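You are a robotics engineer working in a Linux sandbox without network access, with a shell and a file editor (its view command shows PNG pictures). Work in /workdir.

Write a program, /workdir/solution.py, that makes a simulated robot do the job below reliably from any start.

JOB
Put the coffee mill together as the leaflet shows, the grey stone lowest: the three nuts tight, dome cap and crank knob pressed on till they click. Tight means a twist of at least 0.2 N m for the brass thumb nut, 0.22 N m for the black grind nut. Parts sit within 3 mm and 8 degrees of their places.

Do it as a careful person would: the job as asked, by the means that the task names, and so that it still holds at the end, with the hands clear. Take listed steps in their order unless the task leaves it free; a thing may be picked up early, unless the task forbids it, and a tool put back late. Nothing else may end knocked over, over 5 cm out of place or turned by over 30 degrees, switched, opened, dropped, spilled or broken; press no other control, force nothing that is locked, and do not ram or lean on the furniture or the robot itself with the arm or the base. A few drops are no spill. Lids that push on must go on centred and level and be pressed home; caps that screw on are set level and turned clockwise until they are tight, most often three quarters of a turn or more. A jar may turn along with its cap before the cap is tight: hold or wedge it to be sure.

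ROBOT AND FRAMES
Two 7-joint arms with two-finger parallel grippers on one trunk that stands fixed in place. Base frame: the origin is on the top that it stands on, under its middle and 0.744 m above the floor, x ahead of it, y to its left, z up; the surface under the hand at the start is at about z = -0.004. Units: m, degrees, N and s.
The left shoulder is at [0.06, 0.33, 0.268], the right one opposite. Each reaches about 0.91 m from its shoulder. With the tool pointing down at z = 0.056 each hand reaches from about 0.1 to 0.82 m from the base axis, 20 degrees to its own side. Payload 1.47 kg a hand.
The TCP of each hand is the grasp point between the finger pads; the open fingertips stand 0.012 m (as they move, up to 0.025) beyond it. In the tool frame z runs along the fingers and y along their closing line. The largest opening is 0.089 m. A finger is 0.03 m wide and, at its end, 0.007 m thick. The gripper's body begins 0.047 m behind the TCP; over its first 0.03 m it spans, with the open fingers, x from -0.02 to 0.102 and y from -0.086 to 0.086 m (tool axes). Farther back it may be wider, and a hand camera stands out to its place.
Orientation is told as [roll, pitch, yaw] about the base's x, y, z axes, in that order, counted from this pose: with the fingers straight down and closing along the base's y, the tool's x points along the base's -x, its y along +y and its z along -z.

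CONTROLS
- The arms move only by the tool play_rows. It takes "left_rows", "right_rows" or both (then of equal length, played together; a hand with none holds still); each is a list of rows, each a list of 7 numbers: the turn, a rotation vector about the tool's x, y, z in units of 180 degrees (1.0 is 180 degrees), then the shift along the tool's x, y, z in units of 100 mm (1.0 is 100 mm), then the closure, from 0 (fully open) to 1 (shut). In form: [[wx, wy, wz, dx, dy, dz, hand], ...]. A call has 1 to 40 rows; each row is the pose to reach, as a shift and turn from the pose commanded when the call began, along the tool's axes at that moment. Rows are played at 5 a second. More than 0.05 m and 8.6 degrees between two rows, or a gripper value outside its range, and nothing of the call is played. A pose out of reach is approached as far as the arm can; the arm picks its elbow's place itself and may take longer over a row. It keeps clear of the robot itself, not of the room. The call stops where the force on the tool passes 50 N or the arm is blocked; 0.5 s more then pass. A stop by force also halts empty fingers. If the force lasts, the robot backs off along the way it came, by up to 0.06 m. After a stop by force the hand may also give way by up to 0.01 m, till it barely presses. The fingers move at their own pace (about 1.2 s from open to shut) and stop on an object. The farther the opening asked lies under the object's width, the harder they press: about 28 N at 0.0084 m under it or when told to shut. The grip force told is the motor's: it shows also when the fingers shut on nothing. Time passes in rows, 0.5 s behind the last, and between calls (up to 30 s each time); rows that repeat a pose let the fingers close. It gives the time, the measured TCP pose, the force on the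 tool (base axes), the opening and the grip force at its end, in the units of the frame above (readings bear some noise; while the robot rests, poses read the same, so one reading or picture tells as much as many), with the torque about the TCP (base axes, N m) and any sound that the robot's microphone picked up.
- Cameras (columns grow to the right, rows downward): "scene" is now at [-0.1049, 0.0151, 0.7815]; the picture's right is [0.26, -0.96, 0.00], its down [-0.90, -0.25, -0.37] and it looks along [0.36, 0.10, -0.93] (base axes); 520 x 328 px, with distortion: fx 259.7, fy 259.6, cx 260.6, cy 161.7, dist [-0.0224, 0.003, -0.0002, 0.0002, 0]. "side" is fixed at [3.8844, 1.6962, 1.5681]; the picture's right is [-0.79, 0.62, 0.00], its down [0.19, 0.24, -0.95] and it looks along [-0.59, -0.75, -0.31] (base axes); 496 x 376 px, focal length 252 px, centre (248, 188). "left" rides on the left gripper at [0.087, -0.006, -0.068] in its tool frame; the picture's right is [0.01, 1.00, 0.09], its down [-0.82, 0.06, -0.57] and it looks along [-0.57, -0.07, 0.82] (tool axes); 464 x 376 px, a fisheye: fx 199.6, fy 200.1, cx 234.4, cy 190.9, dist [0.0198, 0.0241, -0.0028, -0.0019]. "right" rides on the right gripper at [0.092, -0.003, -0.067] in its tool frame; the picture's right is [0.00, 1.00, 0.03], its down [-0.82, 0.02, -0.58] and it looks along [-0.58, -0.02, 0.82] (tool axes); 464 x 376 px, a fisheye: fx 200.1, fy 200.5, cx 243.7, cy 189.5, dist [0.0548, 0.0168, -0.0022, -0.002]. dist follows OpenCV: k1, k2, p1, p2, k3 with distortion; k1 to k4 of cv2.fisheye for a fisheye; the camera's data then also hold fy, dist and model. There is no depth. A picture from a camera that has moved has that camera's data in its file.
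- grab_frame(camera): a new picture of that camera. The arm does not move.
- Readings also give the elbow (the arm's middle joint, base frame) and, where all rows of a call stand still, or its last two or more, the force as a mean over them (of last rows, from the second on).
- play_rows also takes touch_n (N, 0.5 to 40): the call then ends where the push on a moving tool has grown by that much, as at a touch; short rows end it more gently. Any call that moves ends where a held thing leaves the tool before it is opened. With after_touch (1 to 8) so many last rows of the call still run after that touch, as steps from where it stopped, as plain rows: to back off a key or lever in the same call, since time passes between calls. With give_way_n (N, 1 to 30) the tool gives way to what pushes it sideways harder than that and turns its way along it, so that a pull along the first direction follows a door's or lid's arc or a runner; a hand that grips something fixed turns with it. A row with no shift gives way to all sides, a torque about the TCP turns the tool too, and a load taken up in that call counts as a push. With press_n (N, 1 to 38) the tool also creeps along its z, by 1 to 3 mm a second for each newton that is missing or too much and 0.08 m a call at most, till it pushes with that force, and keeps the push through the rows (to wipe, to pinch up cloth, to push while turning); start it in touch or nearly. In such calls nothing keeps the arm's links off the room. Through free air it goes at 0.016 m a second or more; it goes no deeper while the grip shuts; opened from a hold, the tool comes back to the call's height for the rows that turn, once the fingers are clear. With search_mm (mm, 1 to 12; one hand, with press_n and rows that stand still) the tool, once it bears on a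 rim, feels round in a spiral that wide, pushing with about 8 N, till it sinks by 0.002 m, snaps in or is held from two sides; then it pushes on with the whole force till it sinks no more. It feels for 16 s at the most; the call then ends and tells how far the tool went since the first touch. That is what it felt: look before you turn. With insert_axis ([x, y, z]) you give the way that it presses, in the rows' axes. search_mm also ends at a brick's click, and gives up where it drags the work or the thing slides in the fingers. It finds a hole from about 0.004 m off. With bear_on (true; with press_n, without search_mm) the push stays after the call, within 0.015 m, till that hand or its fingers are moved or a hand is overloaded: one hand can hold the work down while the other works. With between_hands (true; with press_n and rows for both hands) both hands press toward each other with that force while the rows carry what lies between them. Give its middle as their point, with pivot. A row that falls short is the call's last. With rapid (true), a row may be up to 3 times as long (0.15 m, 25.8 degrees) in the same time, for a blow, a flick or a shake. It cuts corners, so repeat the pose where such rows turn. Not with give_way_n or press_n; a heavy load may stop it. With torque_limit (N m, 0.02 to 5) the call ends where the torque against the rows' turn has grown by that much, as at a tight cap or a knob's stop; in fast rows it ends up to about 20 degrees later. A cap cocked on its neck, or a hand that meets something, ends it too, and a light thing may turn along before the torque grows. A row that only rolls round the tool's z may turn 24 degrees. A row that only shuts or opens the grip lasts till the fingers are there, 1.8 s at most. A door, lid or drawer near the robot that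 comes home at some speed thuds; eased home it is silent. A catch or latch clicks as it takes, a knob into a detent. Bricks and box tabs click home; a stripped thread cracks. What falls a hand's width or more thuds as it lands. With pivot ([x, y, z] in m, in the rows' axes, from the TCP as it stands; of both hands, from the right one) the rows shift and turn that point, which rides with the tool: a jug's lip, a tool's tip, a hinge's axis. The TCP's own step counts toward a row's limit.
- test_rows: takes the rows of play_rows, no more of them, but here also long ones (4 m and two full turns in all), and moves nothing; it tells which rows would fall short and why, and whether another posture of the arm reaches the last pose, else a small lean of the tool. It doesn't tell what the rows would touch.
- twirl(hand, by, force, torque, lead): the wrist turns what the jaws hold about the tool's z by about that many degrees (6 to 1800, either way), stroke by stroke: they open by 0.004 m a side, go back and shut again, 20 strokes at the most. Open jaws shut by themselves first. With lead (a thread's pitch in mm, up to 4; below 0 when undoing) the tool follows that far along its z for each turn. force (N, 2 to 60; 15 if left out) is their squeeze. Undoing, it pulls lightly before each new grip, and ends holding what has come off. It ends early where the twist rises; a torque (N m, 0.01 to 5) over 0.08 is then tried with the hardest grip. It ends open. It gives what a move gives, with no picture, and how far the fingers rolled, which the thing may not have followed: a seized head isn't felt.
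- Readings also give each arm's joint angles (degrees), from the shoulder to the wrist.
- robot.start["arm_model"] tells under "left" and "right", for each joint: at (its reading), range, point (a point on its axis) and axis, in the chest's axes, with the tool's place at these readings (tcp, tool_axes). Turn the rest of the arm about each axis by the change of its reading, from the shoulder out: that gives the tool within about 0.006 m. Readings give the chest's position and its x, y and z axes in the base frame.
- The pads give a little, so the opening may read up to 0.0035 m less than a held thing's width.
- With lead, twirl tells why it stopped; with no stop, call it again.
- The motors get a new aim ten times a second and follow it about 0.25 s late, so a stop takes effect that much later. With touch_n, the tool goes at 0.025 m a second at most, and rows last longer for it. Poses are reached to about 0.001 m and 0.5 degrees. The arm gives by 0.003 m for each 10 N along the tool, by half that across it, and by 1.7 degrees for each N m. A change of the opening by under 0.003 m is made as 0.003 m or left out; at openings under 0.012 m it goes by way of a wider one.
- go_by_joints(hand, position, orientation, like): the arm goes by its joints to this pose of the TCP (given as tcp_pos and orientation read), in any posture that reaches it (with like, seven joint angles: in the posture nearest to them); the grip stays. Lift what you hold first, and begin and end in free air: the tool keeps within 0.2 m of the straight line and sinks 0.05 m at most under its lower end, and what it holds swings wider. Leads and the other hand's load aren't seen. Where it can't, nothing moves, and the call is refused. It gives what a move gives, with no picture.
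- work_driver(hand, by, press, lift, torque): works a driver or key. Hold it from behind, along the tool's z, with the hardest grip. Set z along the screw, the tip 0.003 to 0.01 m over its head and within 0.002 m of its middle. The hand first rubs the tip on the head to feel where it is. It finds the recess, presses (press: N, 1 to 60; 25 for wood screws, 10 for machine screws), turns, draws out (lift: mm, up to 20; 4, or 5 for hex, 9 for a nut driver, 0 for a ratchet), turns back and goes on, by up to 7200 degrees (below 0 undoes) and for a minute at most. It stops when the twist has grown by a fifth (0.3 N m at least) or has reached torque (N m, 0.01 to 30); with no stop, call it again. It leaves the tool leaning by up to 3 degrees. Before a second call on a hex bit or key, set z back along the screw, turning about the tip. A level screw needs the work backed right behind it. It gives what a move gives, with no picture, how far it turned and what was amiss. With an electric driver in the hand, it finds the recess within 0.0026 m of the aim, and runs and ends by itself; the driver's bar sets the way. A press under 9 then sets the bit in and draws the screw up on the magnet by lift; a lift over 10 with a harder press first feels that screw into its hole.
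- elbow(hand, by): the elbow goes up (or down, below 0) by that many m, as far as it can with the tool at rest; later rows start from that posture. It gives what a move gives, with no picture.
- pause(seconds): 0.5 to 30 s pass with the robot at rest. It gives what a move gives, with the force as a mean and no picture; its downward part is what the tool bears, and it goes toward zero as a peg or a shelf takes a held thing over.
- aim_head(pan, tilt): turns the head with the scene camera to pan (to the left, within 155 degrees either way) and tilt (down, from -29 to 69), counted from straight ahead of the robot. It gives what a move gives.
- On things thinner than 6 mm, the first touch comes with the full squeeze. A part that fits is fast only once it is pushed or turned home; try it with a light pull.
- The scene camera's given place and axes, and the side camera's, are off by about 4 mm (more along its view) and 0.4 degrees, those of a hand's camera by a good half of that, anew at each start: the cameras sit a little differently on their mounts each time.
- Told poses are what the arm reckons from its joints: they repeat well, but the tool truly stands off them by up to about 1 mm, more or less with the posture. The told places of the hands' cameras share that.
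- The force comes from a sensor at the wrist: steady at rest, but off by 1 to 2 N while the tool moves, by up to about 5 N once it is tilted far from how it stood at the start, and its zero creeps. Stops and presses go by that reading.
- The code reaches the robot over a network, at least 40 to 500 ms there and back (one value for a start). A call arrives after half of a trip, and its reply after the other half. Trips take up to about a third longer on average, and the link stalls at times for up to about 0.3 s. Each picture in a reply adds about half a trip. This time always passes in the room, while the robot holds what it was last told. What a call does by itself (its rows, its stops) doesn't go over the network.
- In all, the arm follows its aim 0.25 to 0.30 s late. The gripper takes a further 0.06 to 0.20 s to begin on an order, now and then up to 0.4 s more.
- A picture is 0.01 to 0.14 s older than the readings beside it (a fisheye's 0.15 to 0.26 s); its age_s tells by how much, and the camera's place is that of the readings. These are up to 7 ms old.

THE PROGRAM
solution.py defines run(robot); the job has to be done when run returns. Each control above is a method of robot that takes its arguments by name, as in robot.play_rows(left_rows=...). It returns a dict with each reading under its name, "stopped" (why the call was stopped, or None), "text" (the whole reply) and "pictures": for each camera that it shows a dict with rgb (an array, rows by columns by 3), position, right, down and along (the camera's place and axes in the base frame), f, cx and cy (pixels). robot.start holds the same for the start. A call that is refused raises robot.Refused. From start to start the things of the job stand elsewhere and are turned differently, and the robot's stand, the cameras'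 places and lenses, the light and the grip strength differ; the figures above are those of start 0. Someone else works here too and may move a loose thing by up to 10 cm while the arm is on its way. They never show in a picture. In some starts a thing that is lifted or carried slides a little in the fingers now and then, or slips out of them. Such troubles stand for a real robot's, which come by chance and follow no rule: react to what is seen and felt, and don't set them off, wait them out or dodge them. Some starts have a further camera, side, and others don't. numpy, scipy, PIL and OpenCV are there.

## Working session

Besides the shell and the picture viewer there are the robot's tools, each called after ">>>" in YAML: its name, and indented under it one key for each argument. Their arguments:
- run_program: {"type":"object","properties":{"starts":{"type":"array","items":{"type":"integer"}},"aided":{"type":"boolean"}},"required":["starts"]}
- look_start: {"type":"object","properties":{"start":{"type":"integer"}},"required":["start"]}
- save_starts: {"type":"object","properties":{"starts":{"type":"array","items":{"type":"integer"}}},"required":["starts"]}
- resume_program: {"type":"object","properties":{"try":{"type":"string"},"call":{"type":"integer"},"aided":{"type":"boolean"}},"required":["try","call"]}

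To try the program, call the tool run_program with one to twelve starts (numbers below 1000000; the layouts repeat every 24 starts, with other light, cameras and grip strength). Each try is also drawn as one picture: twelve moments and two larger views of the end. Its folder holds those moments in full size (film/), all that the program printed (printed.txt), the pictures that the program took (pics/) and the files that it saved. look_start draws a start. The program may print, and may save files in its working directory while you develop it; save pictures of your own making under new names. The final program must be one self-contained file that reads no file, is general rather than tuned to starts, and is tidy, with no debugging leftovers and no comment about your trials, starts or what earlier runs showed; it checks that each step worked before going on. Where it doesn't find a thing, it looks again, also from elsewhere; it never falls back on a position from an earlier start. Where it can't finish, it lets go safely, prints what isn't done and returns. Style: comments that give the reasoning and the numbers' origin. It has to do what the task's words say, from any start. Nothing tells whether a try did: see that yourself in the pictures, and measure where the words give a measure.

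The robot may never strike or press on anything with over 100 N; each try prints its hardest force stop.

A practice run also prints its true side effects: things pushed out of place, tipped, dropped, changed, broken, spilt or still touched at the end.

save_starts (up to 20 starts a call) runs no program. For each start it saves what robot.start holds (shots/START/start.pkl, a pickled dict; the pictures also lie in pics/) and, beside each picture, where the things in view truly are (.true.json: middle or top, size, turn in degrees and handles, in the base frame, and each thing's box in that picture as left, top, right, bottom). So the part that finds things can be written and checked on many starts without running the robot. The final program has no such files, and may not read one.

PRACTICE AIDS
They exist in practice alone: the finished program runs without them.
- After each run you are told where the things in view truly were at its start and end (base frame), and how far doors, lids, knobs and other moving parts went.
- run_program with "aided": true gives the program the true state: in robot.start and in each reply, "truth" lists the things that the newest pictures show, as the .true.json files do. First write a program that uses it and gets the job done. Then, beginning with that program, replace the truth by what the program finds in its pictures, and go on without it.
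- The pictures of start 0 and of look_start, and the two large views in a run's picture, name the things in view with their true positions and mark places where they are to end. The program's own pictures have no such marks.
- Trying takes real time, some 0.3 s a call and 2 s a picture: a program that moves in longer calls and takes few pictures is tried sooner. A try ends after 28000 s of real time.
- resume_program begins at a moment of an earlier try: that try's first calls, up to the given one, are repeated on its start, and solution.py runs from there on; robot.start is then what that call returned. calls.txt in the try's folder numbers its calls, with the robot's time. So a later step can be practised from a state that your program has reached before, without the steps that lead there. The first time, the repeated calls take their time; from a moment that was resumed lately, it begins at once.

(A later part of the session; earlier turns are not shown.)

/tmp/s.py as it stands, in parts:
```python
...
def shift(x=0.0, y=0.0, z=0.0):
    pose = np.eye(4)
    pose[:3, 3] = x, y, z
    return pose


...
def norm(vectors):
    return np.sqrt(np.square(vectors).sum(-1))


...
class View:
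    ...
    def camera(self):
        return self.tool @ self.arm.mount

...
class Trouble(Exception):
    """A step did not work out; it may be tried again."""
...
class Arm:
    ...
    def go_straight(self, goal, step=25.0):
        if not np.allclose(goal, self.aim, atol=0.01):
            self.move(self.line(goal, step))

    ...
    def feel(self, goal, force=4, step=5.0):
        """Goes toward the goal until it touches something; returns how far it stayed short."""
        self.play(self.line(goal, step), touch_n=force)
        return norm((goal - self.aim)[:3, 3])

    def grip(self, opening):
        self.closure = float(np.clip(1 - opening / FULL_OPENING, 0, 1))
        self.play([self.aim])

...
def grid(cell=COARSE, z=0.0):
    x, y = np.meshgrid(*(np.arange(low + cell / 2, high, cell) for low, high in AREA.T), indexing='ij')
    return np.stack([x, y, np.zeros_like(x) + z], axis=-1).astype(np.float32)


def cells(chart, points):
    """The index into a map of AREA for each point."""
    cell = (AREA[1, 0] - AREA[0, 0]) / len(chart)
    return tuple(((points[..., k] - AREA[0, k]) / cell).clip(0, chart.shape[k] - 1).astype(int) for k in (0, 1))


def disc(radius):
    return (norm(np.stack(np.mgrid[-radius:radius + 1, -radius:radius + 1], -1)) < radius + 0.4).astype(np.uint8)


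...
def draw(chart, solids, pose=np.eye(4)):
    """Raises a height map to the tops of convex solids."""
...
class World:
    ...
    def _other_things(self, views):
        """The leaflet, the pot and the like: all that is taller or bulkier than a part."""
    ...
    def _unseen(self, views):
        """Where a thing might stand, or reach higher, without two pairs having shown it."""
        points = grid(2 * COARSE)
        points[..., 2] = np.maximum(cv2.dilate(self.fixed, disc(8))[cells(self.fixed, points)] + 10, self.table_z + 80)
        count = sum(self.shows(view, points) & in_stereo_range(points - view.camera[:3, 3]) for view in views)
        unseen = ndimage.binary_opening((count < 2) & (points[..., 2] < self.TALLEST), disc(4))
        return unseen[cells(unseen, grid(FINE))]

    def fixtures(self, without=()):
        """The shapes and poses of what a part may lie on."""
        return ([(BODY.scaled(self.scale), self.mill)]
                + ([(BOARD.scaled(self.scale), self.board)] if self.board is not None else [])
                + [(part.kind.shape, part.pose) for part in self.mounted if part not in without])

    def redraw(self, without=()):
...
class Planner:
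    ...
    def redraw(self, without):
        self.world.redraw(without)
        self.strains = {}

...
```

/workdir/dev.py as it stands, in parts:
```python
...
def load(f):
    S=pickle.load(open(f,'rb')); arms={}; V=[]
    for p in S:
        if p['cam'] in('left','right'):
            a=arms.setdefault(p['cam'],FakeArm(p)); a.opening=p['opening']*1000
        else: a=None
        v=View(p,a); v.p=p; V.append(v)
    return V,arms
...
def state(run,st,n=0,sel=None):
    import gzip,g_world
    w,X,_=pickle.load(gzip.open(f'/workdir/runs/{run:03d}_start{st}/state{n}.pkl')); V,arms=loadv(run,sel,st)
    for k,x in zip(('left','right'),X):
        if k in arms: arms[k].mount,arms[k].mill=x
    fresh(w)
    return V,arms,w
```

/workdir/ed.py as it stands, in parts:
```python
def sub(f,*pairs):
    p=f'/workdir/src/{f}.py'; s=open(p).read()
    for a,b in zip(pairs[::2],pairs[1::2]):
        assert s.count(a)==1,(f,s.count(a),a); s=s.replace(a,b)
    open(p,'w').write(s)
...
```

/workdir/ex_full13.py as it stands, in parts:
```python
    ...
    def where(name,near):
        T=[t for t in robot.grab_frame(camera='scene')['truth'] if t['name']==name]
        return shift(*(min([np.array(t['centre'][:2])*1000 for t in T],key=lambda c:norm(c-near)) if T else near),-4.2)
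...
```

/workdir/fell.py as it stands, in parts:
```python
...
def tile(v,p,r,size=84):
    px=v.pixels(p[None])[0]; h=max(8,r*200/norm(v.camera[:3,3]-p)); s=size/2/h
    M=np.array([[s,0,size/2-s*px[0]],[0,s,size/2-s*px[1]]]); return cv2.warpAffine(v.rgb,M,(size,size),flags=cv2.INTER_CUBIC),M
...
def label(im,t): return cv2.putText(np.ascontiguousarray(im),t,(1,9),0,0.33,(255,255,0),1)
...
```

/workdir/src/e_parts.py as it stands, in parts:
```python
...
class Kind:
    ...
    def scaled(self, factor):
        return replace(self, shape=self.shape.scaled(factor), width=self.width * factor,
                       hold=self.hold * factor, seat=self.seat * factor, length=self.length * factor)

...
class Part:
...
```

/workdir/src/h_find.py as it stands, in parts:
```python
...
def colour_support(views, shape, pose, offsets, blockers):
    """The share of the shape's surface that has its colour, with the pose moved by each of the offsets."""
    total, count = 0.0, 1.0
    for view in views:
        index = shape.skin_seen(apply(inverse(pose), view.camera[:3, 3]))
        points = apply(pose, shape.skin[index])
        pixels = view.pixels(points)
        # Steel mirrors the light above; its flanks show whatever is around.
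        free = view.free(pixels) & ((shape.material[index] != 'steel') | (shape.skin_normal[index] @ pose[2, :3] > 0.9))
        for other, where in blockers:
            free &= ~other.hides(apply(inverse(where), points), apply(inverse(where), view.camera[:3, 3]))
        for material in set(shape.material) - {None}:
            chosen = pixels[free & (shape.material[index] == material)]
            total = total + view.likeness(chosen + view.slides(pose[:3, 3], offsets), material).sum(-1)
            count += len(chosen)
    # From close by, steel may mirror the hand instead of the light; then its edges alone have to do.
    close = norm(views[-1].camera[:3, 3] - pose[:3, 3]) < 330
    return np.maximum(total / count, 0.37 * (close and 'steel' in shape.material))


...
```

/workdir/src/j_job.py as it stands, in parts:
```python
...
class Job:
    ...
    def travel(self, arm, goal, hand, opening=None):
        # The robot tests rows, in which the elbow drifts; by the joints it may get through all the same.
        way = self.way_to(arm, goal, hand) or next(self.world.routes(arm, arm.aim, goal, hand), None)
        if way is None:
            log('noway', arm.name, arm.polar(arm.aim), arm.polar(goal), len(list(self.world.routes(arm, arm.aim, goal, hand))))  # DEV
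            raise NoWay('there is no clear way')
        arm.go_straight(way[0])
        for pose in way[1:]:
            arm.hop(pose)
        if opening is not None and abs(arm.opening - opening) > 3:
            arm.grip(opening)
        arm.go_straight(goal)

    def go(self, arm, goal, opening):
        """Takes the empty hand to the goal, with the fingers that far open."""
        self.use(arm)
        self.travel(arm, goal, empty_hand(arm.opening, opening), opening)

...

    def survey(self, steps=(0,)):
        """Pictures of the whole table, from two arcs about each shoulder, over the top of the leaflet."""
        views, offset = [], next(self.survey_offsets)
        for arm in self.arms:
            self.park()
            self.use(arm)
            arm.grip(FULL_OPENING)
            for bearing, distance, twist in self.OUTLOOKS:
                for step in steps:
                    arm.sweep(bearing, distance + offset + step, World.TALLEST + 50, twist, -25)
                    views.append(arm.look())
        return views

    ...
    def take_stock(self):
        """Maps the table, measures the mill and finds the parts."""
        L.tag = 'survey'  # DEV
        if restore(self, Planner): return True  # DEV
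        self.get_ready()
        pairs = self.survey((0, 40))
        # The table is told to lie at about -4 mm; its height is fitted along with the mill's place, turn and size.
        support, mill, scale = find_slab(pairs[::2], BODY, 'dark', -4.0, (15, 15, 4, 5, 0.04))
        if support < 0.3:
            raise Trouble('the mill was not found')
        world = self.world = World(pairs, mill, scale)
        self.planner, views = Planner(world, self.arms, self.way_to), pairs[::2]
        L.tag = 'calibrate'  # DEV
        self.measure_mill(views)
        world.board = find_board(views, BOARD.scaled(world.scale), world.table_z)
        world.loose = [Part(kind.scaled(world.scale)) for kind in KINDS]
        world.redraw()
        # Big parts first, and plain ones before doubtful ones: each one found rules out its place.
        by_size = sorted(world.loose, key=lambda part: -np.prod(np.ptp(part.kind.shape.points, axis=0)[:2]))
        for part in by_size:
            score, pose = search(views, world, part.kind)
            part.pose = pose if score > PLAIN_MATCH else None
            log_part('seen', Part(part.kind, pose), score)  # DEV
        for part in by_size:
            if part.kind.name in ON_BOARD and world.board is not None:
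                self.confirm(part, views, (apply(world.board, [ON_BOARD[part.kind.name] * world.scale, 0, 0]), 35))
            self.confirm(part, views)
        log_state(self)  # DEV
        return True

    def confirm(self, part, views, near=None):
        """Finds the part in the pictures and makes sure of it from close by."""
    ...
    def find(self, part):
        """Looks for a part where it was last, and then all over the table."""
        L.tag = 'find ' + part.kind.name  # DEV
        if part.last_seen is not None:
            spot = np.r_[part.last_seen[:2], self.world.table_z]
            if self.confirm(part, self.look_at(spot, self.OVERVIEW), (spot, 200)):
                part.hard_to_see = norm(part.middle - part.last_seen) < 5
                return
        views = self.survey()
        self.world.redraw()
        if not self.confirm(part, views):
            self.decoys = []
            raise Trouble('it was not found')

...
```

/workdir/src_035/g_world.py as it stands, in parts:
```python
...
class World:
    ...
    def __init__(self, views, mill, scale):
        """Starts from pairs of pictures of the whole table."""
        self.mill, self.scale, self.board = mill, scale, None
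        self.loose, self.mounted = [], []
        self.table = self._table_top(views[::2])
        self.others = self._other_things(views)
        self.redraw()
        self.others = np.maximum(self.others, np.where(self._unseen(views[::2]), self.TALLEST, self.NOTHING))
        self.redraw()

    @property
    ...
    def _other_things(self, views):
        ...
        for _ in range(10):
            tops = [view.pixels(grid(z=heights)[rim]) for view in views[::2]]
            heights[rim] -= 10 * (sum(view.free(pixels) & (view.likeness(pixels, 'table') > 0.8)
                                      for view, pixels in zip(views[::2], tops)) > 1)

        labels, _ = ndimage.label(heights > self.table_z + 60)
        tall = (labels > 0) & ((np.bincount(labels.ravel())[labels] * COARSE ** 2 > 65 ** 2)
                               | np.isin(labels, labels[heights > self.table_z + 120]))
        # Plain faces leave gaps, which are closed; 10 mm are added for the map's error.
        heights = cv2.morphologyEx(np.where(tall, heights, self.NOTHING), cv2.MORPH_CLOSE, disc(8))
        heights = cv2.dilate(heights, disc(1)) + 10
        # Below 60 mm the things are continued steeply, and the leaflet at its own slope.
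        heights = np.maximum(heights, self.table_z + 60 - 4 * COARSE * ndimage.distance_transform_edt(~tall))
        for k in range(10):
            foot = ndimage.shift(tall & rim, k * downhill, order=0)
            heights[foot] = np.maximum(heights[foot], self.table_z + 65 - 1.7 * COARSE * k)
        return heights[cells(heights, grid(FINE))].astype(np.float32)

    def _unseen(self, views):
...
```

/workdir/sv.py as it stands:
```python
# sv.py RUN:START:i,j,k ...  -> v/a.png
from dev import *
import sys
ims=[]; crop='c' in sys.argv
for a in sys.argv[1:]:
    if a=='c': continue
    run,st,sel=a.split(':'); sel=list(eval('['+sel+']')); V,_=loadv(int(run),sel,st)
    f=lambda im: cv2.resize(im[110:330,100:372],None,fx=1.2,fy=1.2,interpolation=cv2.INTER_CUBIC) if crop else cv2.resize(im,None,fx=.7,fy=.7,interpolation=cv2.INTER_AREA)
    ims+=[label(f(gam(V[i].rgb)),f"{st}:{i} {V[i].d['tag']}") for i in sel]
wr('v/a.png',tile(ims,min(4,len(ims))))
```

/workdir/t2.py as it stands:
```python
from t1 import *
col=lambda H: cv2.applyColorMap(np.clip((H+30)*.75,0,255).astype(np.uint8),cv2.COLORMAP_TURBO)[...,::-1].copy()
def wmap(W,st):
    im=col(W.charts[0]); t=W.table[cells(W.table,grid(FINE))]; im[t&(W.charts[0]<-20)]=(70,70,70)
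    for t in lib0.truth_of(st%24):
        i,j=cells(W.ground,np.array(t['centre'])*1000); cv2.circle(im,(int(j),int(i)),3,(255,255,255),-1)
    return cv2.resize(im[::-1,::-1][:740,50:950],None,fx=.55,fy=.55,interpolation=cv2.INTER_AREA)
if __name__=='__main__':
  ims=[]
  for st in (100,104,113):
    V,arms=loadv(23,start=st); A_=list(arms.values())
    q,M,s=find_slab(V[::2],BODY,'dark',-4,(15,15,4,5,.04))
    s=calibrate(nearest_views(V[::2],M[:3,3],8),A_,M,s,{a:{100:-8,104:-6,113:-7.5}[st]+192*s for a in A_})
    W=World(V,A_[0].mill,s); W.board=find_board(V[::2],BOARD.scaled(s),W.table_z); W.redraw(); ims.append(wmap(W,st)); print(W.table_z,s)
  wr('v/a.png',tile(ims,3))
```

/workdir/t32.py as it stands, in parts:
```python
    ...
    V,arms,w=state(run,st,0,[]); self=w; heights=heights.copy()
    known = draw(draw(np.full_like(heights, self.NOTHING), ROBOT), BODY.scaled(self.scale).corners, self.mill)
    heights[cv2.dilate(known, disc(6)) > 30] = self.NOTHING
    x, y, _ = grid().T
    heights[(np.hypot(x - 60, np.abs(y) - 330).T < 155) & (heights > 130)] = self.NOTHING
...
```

```bash
cd /workdir && cp -r src src_037 && python - <<'E'
from ed import *
sub('g_world','''        self.others = self._other_things(views)
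        self.redraw()
        self.others = np.maximum(self.others, np.where(self._unseen(views[::2]), self.TALLEST, self.NOTHING))
        self.redraw()
''','''        self.map_others(views)

    def map_others(self, views):
        self.others = self._other_things(views)
        self.redraw()
        self.others = np.maximum(self.others, np.where(self._unseen(views[::2]), self.TALLEST, self.NOTHING))
        self.redraw()
''',
'''        known = draw(draw(np.full_like(heights, self.NOTHING), ROBOT), BODY.scaled(self.scale).corners, self.mill)
        heights[cv2.dilate(known, disc(6)) > 30] = self.NOTHING
''','''        known = draw(np.full_like(heights, self.NOTHING), ROBOT)
        for shape, pose in self.fixtures():
            draw(known, shape.corners, shift(z=40) @ pose)  # with the parts that stand on them
        heights[cv2.dilate(known, disc(6)) > 30] = self.NOTHING
''',
'''        # Plain faces leave gaps, which are closed; 10 mm are added for the map's error.
''','''        sheet = self._whole_leaflet(heights, leaflet, tall & np.isin(labels, labels[leaflet]), downhill)
        # Plain faces leave gaps, which are closed; 10 mm are added for the map's error.
''',
'''        return heights[cells(heights, grid(FINE))].astype(np.float32)
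''','''        return np.maximum(heights, sheet)[cells(heights, grid(FINE))].astype(np.float32)

    def _whole_leaflet(self, heights, plain, joined, downhill):
        """The arm may hide some of the leaflet, so it is completed to its full height and its width of 450 mm."""
        along, across = grid()[..., :2] @ downhill, grid()[..., :2] @ [downhill[1], -downhill[0]]
        sheet = (np.median((heights + 1.6 * along)[plain]) if plain.any() else np.inf) - 1.6 * along
        seen = across[joined & (np.abs(heights - sheet) < 30)]
        if not len(seen):
            return self.NOTHING
        within = (across > min(seen.min(), seen.max() - 450)) & (across < max(seen.max(), seen.min() + 450))
        # Its foot and its face stay as they were measured.
        return np.where(within & (sheet > 120) & (sheet < self.TALLEST + 20), sheet - 10, self.NOTHING)
''')
sub('h_find','''    # From close by, steel may mirror the hand instead of the light; then its edges alone have to do.
    close = norm(views[-1].camera[:3, 3] - pose[:3, 3]) < 330
    return np.maximum(total / count, 0.37 * (close and 'steel' in shape.material))
''','''    # From close by, steel may mirror the hand instead of the light. Then its edges alone have
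    # to do, and all the more for a tall part, which shows little but its flanks.
    close = norm(views[-1].camera[:3, 3] - pose[:3, 3]) < 330
    least = 0.55 if np.ptp(shape.points @ pose[2, :3]) > 60 else 0.37
    return np.maximum(total / count, least * (close and 'steel' in shape.material))
''')
sub('j_job','''            arm.grip(opening)
        arm.go_straight(goal)
''','''            arm.grip(opening)
        # The map may lack something, so the hand comes down slowly enough to stop at a touch.
        if self.load or np.allclose(goal, arm.aim, atol=0.01):
            arm.go_straight(goal)
        elif arm.feel(goal, 12, 25) > 4:
            raise Trouble('the hand met something')
''',
'''    def survey(self, steps=(0,)):
        """Pictures of the whole table, from two arcs about each shoulder, over the top of the leaflet."""''',
'''    def survey(self):
        """Pairs of pictures of the whole table, from two arcs about each shoulder, over the top of the leaflet."""''',
'for step in steps:','for step in (0, 40):',
'self.survey((0, 40))','self.survey()',
'''        world.loose = [Part(kind.scaled(world.scale)) for kind in KINDS]
        world.redraw()
''','''        world.loose = [Part(kind.scaled(world.scale)) for kind in KINDS]
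        world.map_others(pairs)
''',
'''        views = self.survey()
        self.world.redraw()
        if not self.confirm(part, views):''','''        pairs = self.survey()
        self.world.map_others(pairs)
        if not self.confirm(part, pairs[::2]):''')
E
cat > t33.py <<'E'
from t2 import *
from j_job import *
import pickle,g_world
H=pickle.load(open('raw.pkl','rb')); ims=[]
for (run,st),h in H.items():
    V,arms,w=state(run,st,0,range(0,36,2)); w.redraw(); old=w.others.copy()
    g_world.stereo_heights=lambda v:h.copy()
    w.map_others(V[:36]); ims.append(label(cv2.resize(wmap(w,st),None,fx=.45,fy=.45,interpolation=cv2.INTER_AREA),str(st%24)))
    pickle.dump(w.others,open(f'/tmp/others{st}.pkl','wb'))
wr('v/a.png',tile(ims,6))
E
python t33.py; cat t4.py
```

```text
# planner dry run on the worlds of earlier runs: t4.py RUN:START ...
from dev import *
from j_job import *
from t_post import FA
import sys
def fake(W):
    arms=[FA('left'),FA('right')]; J=Job.__new__(Job); J.world=W; J.crank_turn=lambda:0; J.arms=arms; J.active=None
    for a in arms: a.mill=W.mill; a.aim=a.from_polar(135*a.outward,400,420,0,0)
    J.way_to=lambda a,t,h:next(W.routes(a,a.aim,t,h),None); J.planner=Planner(W,arms,J.way_to); W.redraw(); return J
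def dry(W):
    J=fake(W); P=J.planner; out=[]
    for part in list(W.loose):
        seats=J.seats(part.kind)
        for n in range(8):
            t=time.time(); plan=part.pose is not None and P.next_move(part,seats); t=time.time()-t
            if not plan: out.append(f'{part.kind.name} NONE {t:.0f}s'); plan=Plan(part,None,seats[0],True)
            else:
                g=plan.grasp; a,b=(g.arm.polar(p@g.hold) for p in(plan.part.pose,W.mill@plan.goal))
                way=next(W.routes(g.arm,shift(z=30)@plan.part.pose@g.hold,shift(z=30)@W.mill@plan.goal@g.hold,laden_hand(plan.part.kind,g.hold)),None)
                if not plan.mounts or g.cost>3 or t>8 or not way: out.append(f"{plan.part.kind.name[:6]}{'' if plan.mounts else '>T'} {g.arm.name[0]} c{g.cost:.0f} r{a[1]:.0f} t{a[4]:.0f}"+(f'>{b[4]:.0f}' if abs(a[4]-b[4])>1 else '')+(f' {t:.0f}s' if t>8 else '')+('' if way else ' NOWAY'))
            plan.part.pose=W.mill@plan.goal
            if plan.mounts: break
            plan.part.settle(W.table_z)
        W.loose.remove(part); W.mounted.append(part)
        if 'nut' in part.kind.name:
            try: a,_,s=J.turning_room(part); out.append(f'{a.name[0]}{s}')
            except Trouble: out.append('stroke NONE')
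    return ', '.join(out)
def rebuilt(run,st,again=False):
    import os,t1,gzip
    f=f'/workdir/worlds/{st%24}.pkl'
    if again or not os.path.exists(f):
        V,w=t1.scene(run,st); W=World(V,w.mill,w.scale); W.board=w.board
        if run<30: W.others=np.maximum(W._other_things(V),np.where(grid(FINE)[...,0]<-150,290,-50)).astype(np.float32)
        W.charts=W.fixed=W.ground=None; pickle.dump(W,gzip.open(f,'wb',1))
    W=pickle.load(gzip.open(f)); W.redraw(); T=list(lib0.truth_of(st%24))
    for k in KINDS:
        t=next(t for t in T if NAMES.get(t['name'])==k.name); T.remove(t); k=k.scaled(W.scale); p=Part(k,true_pose(t,k)); W.loose.append(p)
        h=W.support(p.middle); p.settle(W.table_z+8*W.scale if k.name=='sleeve' else h)
    return W
if __name__=='__main__':
    for a in sys.argv[1:]:
        run,st=map(int,a.split(':')); print(st,dry(rebuilt(run,st)),flush=True)
```

View /workdir/v/a.png

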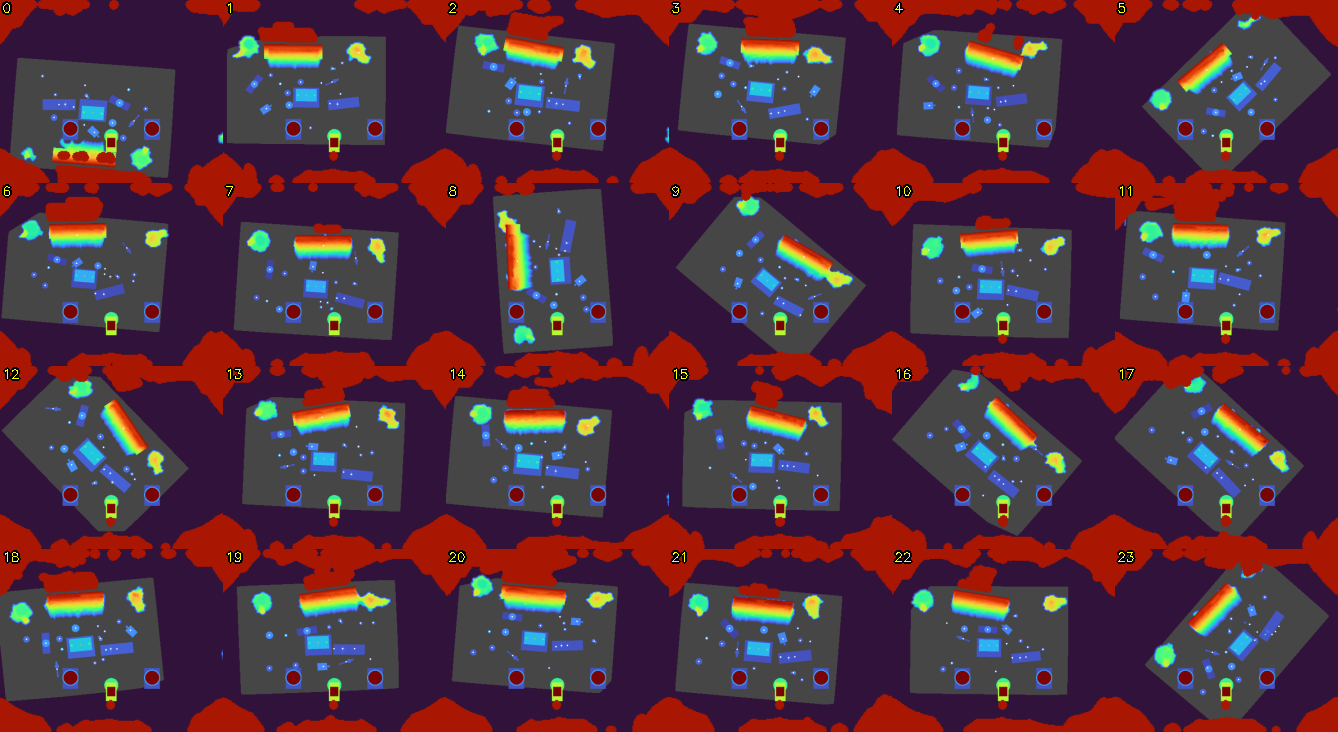

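```bash
cd /workdir && grep -n "washer\|cap" runs/037_start259/log.txt | grep -v " view " | cut -c1-150 | head -50; for r in 036_start227 036_start228 037_start251 037_start252; do echo $r; grep -n "^press\|snap" runs/$r/log.txt | cut -c1-110 | head -14; done
```

```text
163:seen washer 0.79 [294. -69.  13.] err[ 0.   -2.14 -0.29] yaw -123 lean 0/0
166:seen cap 0.54 [ 210. -294.    3.] err[-0.15 -2.64 -0.92] yaw -62 lean 0/0
231:guess cap 0.54 [ 210. -294.    3.] err[-0.15 -2.64 -0.92] yaw -62 lean 0/0
250:close cap 0.49 [ 209. -291.    3.] err[-0.58 -0.44 -0.92] yaw -62 lean 0/0
1131:PLAN washer left mount 2.0 [-59.62 462.68  33.16  74.62   0.  ] [-34.94 346.41 172.85   4.94  -0.  ]
1137:close washer 0.79 [294. -68.  13.] err[-0.39 -0.6  -0.29] yaw -123 lean 0/0
1140:TROUBLE pick washer Trouble('the hand met something on its way down')
1149:guess washer 0.83 [294. -68.  13.] err[ 0.05 -0.56 -0.29] yaw -123 lean 0/0
1158:close washer 0.59 [294. -67.  13.] err[ 0.02 -0.32 -0.29] yaw -123 lean 0/0
1165:PLAN washer right mount 2.3 [ 48.3  351.81  33.16 116.7    0.  ] [ 58.4  541.93 172.85  31.6   -0.  ]
1174:TROUBLE pick washer Trouble('the hand met something on its way down')
1183:guess washer 0.89 [295. -69.  13.] err[ 0.58 -1.87 -0.29] yaw -123 lean 0/0
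1201:close washer 0.68 [294. -67.  13.] err[ 0.25 -0.21 -0.29] yaw -123 lean 0/0
1203:PLAN washer left mount 5.0 [ -59.47  461.14   33.16 -105.53   -0.  ] [-34.94 346.41 172.85   4.94  -0.  ]
1209:TROUBLE pick washer Trouble('the hand met something on its way down')
1218:guess washer 0.82 [294. -68.  13.] err[ 0.04 -0.68 -0.29] yaw -123 lean 0/0
1227:close washer 0.59 [294. -67.  13.] err[ 0.24 -0.39 -0.29] yaw -123 lean 0/0
1234:PLAN washer right mount 5.4 [ 48.27 351.9   33.16 -63.27  -0.  ] [ 58.4  541.93 172.85  31.6   -0.  ]
1243:TROUBLE pick washer Trouble('the hand met something on its way down')
1252:guess washer 0.88 [295. -69.  13.] err[ 0.53 -1.78 -0.29] yaw -123 lean 0/0
1264:close washer 0.68 [293. -67.  13.] err[-0.59  0.17 -0.29] yaw -123 lean 0/0
1269:PLAN washer left mount 9.7 [-59.46 461.48  35.16  29.46  25.  ] [-34.78 347.23 174.84  49.78  25.  ]
1280:final washer 0.76 [293. -67.  13.] err[-0.59  0.17 -0.29] yaw -123 lean 0/0
1282:gripped washer w-1.8
1288:inhand washer 0.63 [0. 0. 0. 0.] 0.63 [-1.13  0.69 -0.69  0.  ] 0.66
1289:arrived washer w-1.8 err[-0.13 -0.37  1.38] yaw -129 lean 0/0 | was err[-0.13 -0.37  1.38] yaw -129 lean 0/0
1293:gap washer 3 [ -0.77   0.38 -11.99]
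1294:seated washer w-1.8
1473:PLAN cap left mount 4.7 [ -76.48  639.15   23.11 -133.52   -0.  ] [-34.94 346.41 207.75 -10.06  -0.  ]
1480:TROUBLE pick cap NoWay(Refused('it found no way there; nothing moved'))
1485:PLAN cap left mount 7.2 [-76.48 639.15  23.11 -28.52  -0.  ] [-34.94 346.41 207.75 -10.06  -0.  ]
1489:TROUBLE pick cap NoWay(Refused('it found no way there; nothing moved'))
1494:PLAN cap left mount 10.6 [-76.48 639.15  23.11  31.48   0.  ] [-34.94 346.41 207.75 -10.06   0.  ]
1498:TROUBLE pick cap NoWay(Refused('it found no way there; nothing moved'))
1500:PLAN cap left mount 14.0 [-76.48 639.15  23.11  76.48   0.  ] [-34.94 346.41 207.75 -10.06   0.  ]
1504:TROUBLE pick cap NoWay(Refused('it found no way there; nothing moved'))
1508:PLAN cap right [326.08 100.45] 3.0 [ 13.89 160.61  28.13 -13.89  15.  ] [ 19.31 428.38  28.13  -4.31  15.  ]
1514:close cap 0.55 [ 208. -292.    3.] err[-1.61 -0.72 -0.92] yaw -62 lean 0/0
1518:final cap 0.51 [ 208. -291.    3.] err[-1.83 -0.31 -0.92] yaw -62 lean 0/0
1520:gripped cap w-0.2
1527:inhand cap 0.46 [0. 0. 0. 0.] 0.46 [ 1.69 -1.69  0.55 -0.  ] 0.45
1528:arrived cap w-0.2 err[-1.74  0.13  1.32] yaw -62 lean 0/1 | was err[-1.74  0.13  1.32] yaw -62 lean 0/1
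1533:PLAN cap right mount 0.1 [ 19.38 421.91  23.11  -4.38   0.  ] [ 58.4  541.93 207.75  16.6    0.  ]
1537:close cap 0.58 [ 458. -190.    3.] err[-0.74 -0.42 -0.92] yaw -77 lean 0/0
1541:final cap 0.56 [ 458. -190.    3.] err[-0.92 -0.17 -0.92] yaw -62 lean 0/0
1543:gripped cap w-0.2
1549:inhand cap 0.46 [0. 0. 0. 0.] 0.46 [-0.65  0.47  0.85  0.  ] 0.47
1550:arrived cap w-0.2 err[-1.86  0.15  0.02] yaw -61 lean 0/0 | was err[-1.86  0.15  0.02] yaw -61 lean 0/0
1554:gap cap 3 [ 0.26 -0.01 -0.54]
1555:seated cap w-0.2
036_start227
1018:press 12 2.1289692637643327 2.1289692637643327 None
1019:   #1113 t1675.5 r1800 play_rows {'left_rows': 17, 'touch_n': 18} p[351.2 192.8 233.3] o[   0.     0.1 -1
1020:press 18 2.1289692637643327 2.2289692637643554 snap
1093:   #1193 t1787.3 r1914 play_rows {'right_rows': 16, 'touch_n': 12} p[343.6 112.2 214.8] o[   0.2   -0.2 -
1094:press 12 1.5507487490997676 0.4507487490997448 snap
036_start228
926:press 12 2.100816128853751 2.100816128853751 None
927:   #994 t1331.9 r1517 play_rows {'left_rows': 17, 'touch_n': 18} p[397.2 159.9 236.3] o[-0.2  0.2 89.8] w0
928:press 18 2.100816128853751 2.100816128853751 snap
1006:press 12 1.392538558732781 1.2925385587327867 None
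1007:   #1079 t1430.9 r1617 play_rows {'right_rows': 16, 'touch_n': 18} p[336.8 105.3 217.9] o[   0.1   -0.1 -
1008:press 18 1.392538558732781 0.29253855873278667 snap
037_start251
1168:   #1306 t1668.8 r1820 play_rows {'left_rows': 17, 'touch_n': 12} p[350.7 191.6 232.7] o[  0.1   0.  150.
1169:press 12 2.1257282391195247 0.9257282391195076 snap
1242:   #1386 t1760.3 r1925 play_rows {'right_rows': 16, 'touch_n': 12} p[342.8 112.5 215. ] o[   0.     0.2 -
1243:press 12 1.5555596450569453 1.0555596450569453 snap
037_start252
885:press 12 2.3045681166535132 2.3045681166535132 None
886:   #937 t1440.5 r1670 play_rows {'left_rows': 17, 'touch_n': 18} p[395.8 160.1 235.5] o[  0.    0.3 179.9]
887:press 18 2.3045681166535132 1.8045681166535132 snap
966:   #1023 t1556.7 r1800 play_rows {'right_rows': 16, 'touch_n': 12} p[335.1 107.4 217.9] o[   0.1    0.1 -1
967:press 12 1.2869692018425383 0.18696920184254395 snap
```

```bash
cd /workdir && sed -n 1012,1022p runs/036_start227/log.txt | cut -c1-330; cat > t34.py <<'E'
from dev import *
import glob
for a in sys.argv[1:]:
  for d in sorted(glob.glob(f'runs/{a}_start*')):
    f=open(d+'/views.pkl','rb'); z={}
    while True:
        try: v=pickle.load(f)
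        except EOFError: break
        for t in v.get('truth') or []: z[t['name']]=np.array(t['centre'])*1000; s=t['size'][2]*1000/36 if t['name']=='stone casing' else locals().get('s',1)
    print(d[5:],'scale %.2f cap %.1f knob %.1f'%(s,(z['dome cap']-z['mill crank'])[2]/s,(z['crank knob']-z['mill crank'])[2]/s))
E
python t34.py 037; sed -n 1133,1141p runs/037_start259/log.txt | cut -c1-300;  sed -n 1473,1481p runs/037_start259/log.txt | cut -c1-330
```

```text
   #1107 t1665.0 r1790 play_rows {'left_rows': 2} p[347.9 192.5 257. ] o[   0.3    1.3 -164.8] w26.5 g0.1 F[-0.1  0.5 -0.6] T[-0.06  0.   -0.02] j[24, -32, 2, 142, 1, 69, 40] stops so far: 1, the hardest at 89 N
   #1108 t1666.2 r1791 go_by_joints {'position': [0.35, 0.19, 0.26], 'orientation': [0.0, 0.0, -180.0]} p[350.5 192.2 256.9] o[  -0.1   -0.3 -179.9] w26.5 g0.0 F[-0.5  0.6 -0.2] T[-0.08 -0.04 -0.01] j[26, -30, -1, 140, 0, 70, 26] stops so far: 1, the hardest at 89 N
   #1109 t1667.8 r1792 play_rows {'left_rows': 1} p[350.5 192.1 256.9] o[  -0.1   -0.3 -179.8] w0.0 g19.4 F[-0.6  0.6  0. ] T[-0.09 -0.06 -0.01] j[26, -30, -1, 140, 0, 70, 26] stops so far: 1, the hardest at 89 N
   #1110 t1668.8 r1793 play_rows {'left_rows': 1} p[350.4 192.8 246.4] o[  -0.1   -0.3 -179.8] w0.0 g19.5 F[-0.9  0.8 -0.4] T[-0.1  -0.12 -0.02] j[26, -30, -1, 142, 0, 69, 26] stops so far: 1, the hardest at 89 N
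   #1111 t1671.0 r1795 play_rows {'left_rows': 7, 'touch_n': 4} p[351.  192.6 233.2] o[  -0.1   -0.3 -179.8] w0.0 g20.7 F[-0.7  1.   0.6] T[-0.11 -0.04 -0.03] j[26, -29, -1, 143, 0, 66, 26] stops so far: 1, the hardest at 89 N | stopped in row 7 (left hand): the force on the tool changed by as much as was asked; the commanded po
   #1112 t1673.1 r1797 play_rows {'left_rows': 17, 'touch_n': 12} p[350.8 192.7 233.2] o[   0.1    0.2 -179.9] w0.0 g20.3 F[-0.6  0.5  0.6] T[-0.08 -0.07 -0.01] j[26, -30, -1, 144, 0, 66, 26] stops so far: 1, the hardest at 89 N | stopped in row 6 (left hand): the force on the tool changed by as much as was asked; the commanded 
press 12 2.1289692637643327 2.1289692637643327 None
   #1113 t1675.5 r1800 play_rows {'left_rows': 17, 'touch_n': 18} p[351.2 192.8 233.3] o[   0.     0.1 -179.9] w0.0 g19.6 F[-1.6  1.1  1.2] T[-0.06 -0.04 -0.02] j[26, -30, -1, 144, 0, 66, 26] heard: snap | stops so far: 1, the hardest at 89 N | stopped in row 8 (left hand): the force on the tool changed by as much as was asked; 
press 18 2.1289692637643327 2.2289692637643554 snap
   #1114 t1677.1 r1802 play_rows {'left_rows': 4} p[350.9 193.  288.4] o[   0.1    0.3 -179.9] w0.0 g19.1 F[-0.6  0.7 -0.4] T[-0.09 -0.09 -0.03] j[26, -31, 0, 136, 0, 75, 26] stops so far: 1, the hardest at 89 N
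STATE call 1114 mounted 14 t1677.1 r1802 cpu123
037_start240 scale 1.06 cap 41.7 knob 13.3
037_start242 scale 1.08 cap 40.6 knob 12.9
037_start251 scale 1.06 cap 40.7 knob 13.3
037_start252 scale 1.06 cap 40.7 knob 13.3
037_start254 scale 1.08 cap 40.6 knob 13.8
037_start256 scale 1.06 cap -2.8 knob 1.9
037_start259 scale 1.00 cap 42.0 knob 14.0
037_start261 scale 1.06 cap 41.7 knob 14.2
   #1283 t1757.5 r1895 go_by_joints {'position': [0.29, -0.07, 0.24], 'orientation': [0.0, 0.0, -165.0]} p[293.9 -69.3 239.4] o[  -0.3    0.1 -165.1] w40.5 g0.1 F[-0.1  0.4  0. ] T[-0.04 -0.05  0.03] j[53, -2, 7, 117, 0, 65, 74] stops so far: 1
   #1284 t1758.6 r1896 play_rows {'left_rows': 1} p[294.1 -68.9 239.3] o[  -0.2    0.1 -165. ] w44.5 g0.0 F[-0.3  0.5 -0.2] T[-0.07 -0.05  0.03] j[53, -2, 7, 117, 0, 65, 74] stops so far: 1
   #1285 t1760.7 r1897 play_rows {'left_rows': 7} p[294.2 -69.1  87.8] o[   0.    0. -165.] w44.5 g0.1 F[-0.2  0.7  0.2] T[-0.1  -0.03  0.03] j[57, 11, 2, 129, -1, 40, 75] stops so far: 1
   #1287 view 155 left pick washer
close washer 0.79 [294. -68.  13.] err[-0.39 -0.6  -0.29] yaw -123 lean 0/0
   #1288 t1762.9 r1899 play_rows {'left_rows': 1} p[294.1 -67.4  83.7] o[   0.1    0.  -165.1] w44.5 g0.0 F[-0.1  0.3  0. ] T[-0.04 -0.04  0.04] j[57, 11, 2, 130, -1, 39, 75] stops so far: 1
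   #1289 t1766.0 r1902 play_rows {'left_rows': 11, 'touch_n': 5} p[294.  -68.5  39.1] o[   0.2    0.  -165.1] w44.5 g0.1 F[-0.2  0.5  1.3] T[-0.04 -0.02  0.03] j[57, 17, 2, 130, -1, 32, 75] stops so far: 1 | stopped in row 11 (left hand): the force on the tool changed by as much as was asked; the co
TROUBLE pick washer Trouble('the hand met something on its way down')
   #1290 t1767.5 r1904 play_rows {'left_rows': 4} p[293.3 -67.5  94.2] o[   0.1    0.  -165.1] w44.5 g0.0 F[-0.4  0.  -0.2] T[ 0.01 -0.07  0.03] j[57, 10, 3, 129, -1, 41, 75] stops so far: 1
PLAN cap left mount 4.7 [ -76.48  639.15   23.11 -133.52   -0.  ] [-34.94 346.41 207.75 -10.06  -0.  ]
   test left [ -76.48  639.15   78.11 -133.52   -0.  ] 24 left hand would fall short: row 23, 24 (row 23: the arm would meet the other arm; short by 0.013 m and 1.0 degrees; no clear posture reaches the last pose from here; it does with the tool turned by [-
   test left [ -76.48  639.15   78.11 -133.52   -0.  ] 22 left hand would fall short: row 22 (row 22: the arm would meet the other arm; short by 0.007 m and 0.0 degrees; no clear posture reaches the last pose from here; it does with the tool turned by [-13.0
   test left [ -76.48  639.15   78.11 -133.52   -0.  ] 22 left hand would fall short: row 22 (row 22: the arm would meet the other arm; short by 0.007 m and 0.0 degrees; no clear posture reaches the last pose from here; it does with the tool turned by [-13.0
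   #1718 t2314.4 r2455 go_by_joints {'position': [0.12, 0.79, 0.34], 'orientation': [0.0, -0.0, -131.25]} p[121.8 785.  338.9] o[   0.     0.  -131.1] w88.5 g0.0 F[-0.4  0.1  0.1] T[ 0.   -0.11  0.05] j[-85, -4, 3, 103, 0, 81, -34] stops so far: 1
   #1719 t2316.4 r2457 go_by_joints {'position': [0.51, 0.58, 0.33], 'orientation': [0.0, 0.0, 142.5]} p[512.7 583.3 327.5] o[ -0.2  -0.1 142.2] w88.5 g0.1 F[-0.6  0.4 -0.2] T[-0.04 -0.14  0.04] j[-30, 8, 1, 91, 0, 81, -67] stops so far: 1
   #1720 t2318.3 r2458 go_by_joints {'position': [0.59, 0.1, 0.33], 'orientation': [0.0, 0.0, 56.25]} p[588.8  96.9 327.6] o[ 0.   0.  56.2] w88.5 g0.0 F[-0.3  0.3 -0.1] T[-0.04 -0.07  0.04] j[23, 21, 1, 73, 0, 86, -100] stops so far: 1
TROUBLE pick cap NoWay(Refused('it found no way there; nothing moved'))
   test left [-76.48 639.15  23.11 -43.52   0.  ] 18 left hand would fall short: row 14, 15, 16, 17, 18 (row 14: the arm would meet the other arm; short by 0.042 m and 0.0 degrees; another posture of the arm reaches the last pose)
```

```bash
cd /workdir && grep -n "view.*washer" runs/037_start259/log.txt | cut -c1-60 | tr '\n' ' ' | tr -s ' ' | cut -c1-900; for n in 1173 1208 1242; do sed -n ${n}p runs/037_start259/log.txt | cut -c1-200; done; python sv.py 37:259:155,159,160
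```

```text
1136: #1287 view 155 left pick washer 1144: #1296 view 156 left find washer 1146: #1301 view 157 left find washer 1148: #1306 view 158 left find washer 1151: #1311 view 159 left confirm washer 1154: #1317 view 160 left confirm washer 1157: #1323 view 161 left confirm washer 1171: #1339 view 162 right pick washer 1178: #1348 view 163 right find washer 1180: #1353 view 164 right find washer 1182: #1358 view 165 right find washer 1185: #1363 view 166 right confirm washer 1190: #1371 view 167 right confirm washer 1200: #1385 view 168 left confirm washer 1206: #1392 view 169 left pick washer 1213: #1401 view 170 left find washer 1215: #1406 view 171 left find washer 1217: #1411 view 172 left find washer 1220: #1416 view 173 left confirm washer 1223: #1422 view 174 left confirm washer 1226: #1428 view 175 left confirm washer 1240: #1444 view 176 right pick washer 1247: #1453 view 177 right fin
   #1341 t1823.2 r1953 play_rows {'right_rows': 11, 'touch_n': 5} p[293.8 -67.   39.6] o[  0.2   0.  -15.2] w44.5 g0.4 F[-1.1 -0.8  1. ] T[ 0.1  -0.14  0.01] j[46, 1, 2, 154, 0, 26, -117] stops so far
   #1394 t1883.1 r2006 play_rows {'left_rows': 11, 'touch_n': 5} p[295.7 -67.6  39.3] o[-0.3 -0.2 15.2] w44.0 g0.0 F[-0.4  0.6  0.8] T[-0.05 -0.09  0.04] j[55, 17, 4, 131, -2, 32, -104] stops so far: 
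   #1446 t1943.6 r2056 play_rows {'right_rows': 11, 'touch_n': 5} p[294.  -67.5  39.4] o[  0.1   0.  165. ] w44.0 g0.0 F[-0.8 -0.1  1.1] T[ 0.   -0.11  0.03] j[46, 1, 3, 153, 0, 26, 64] stops so far: 
```

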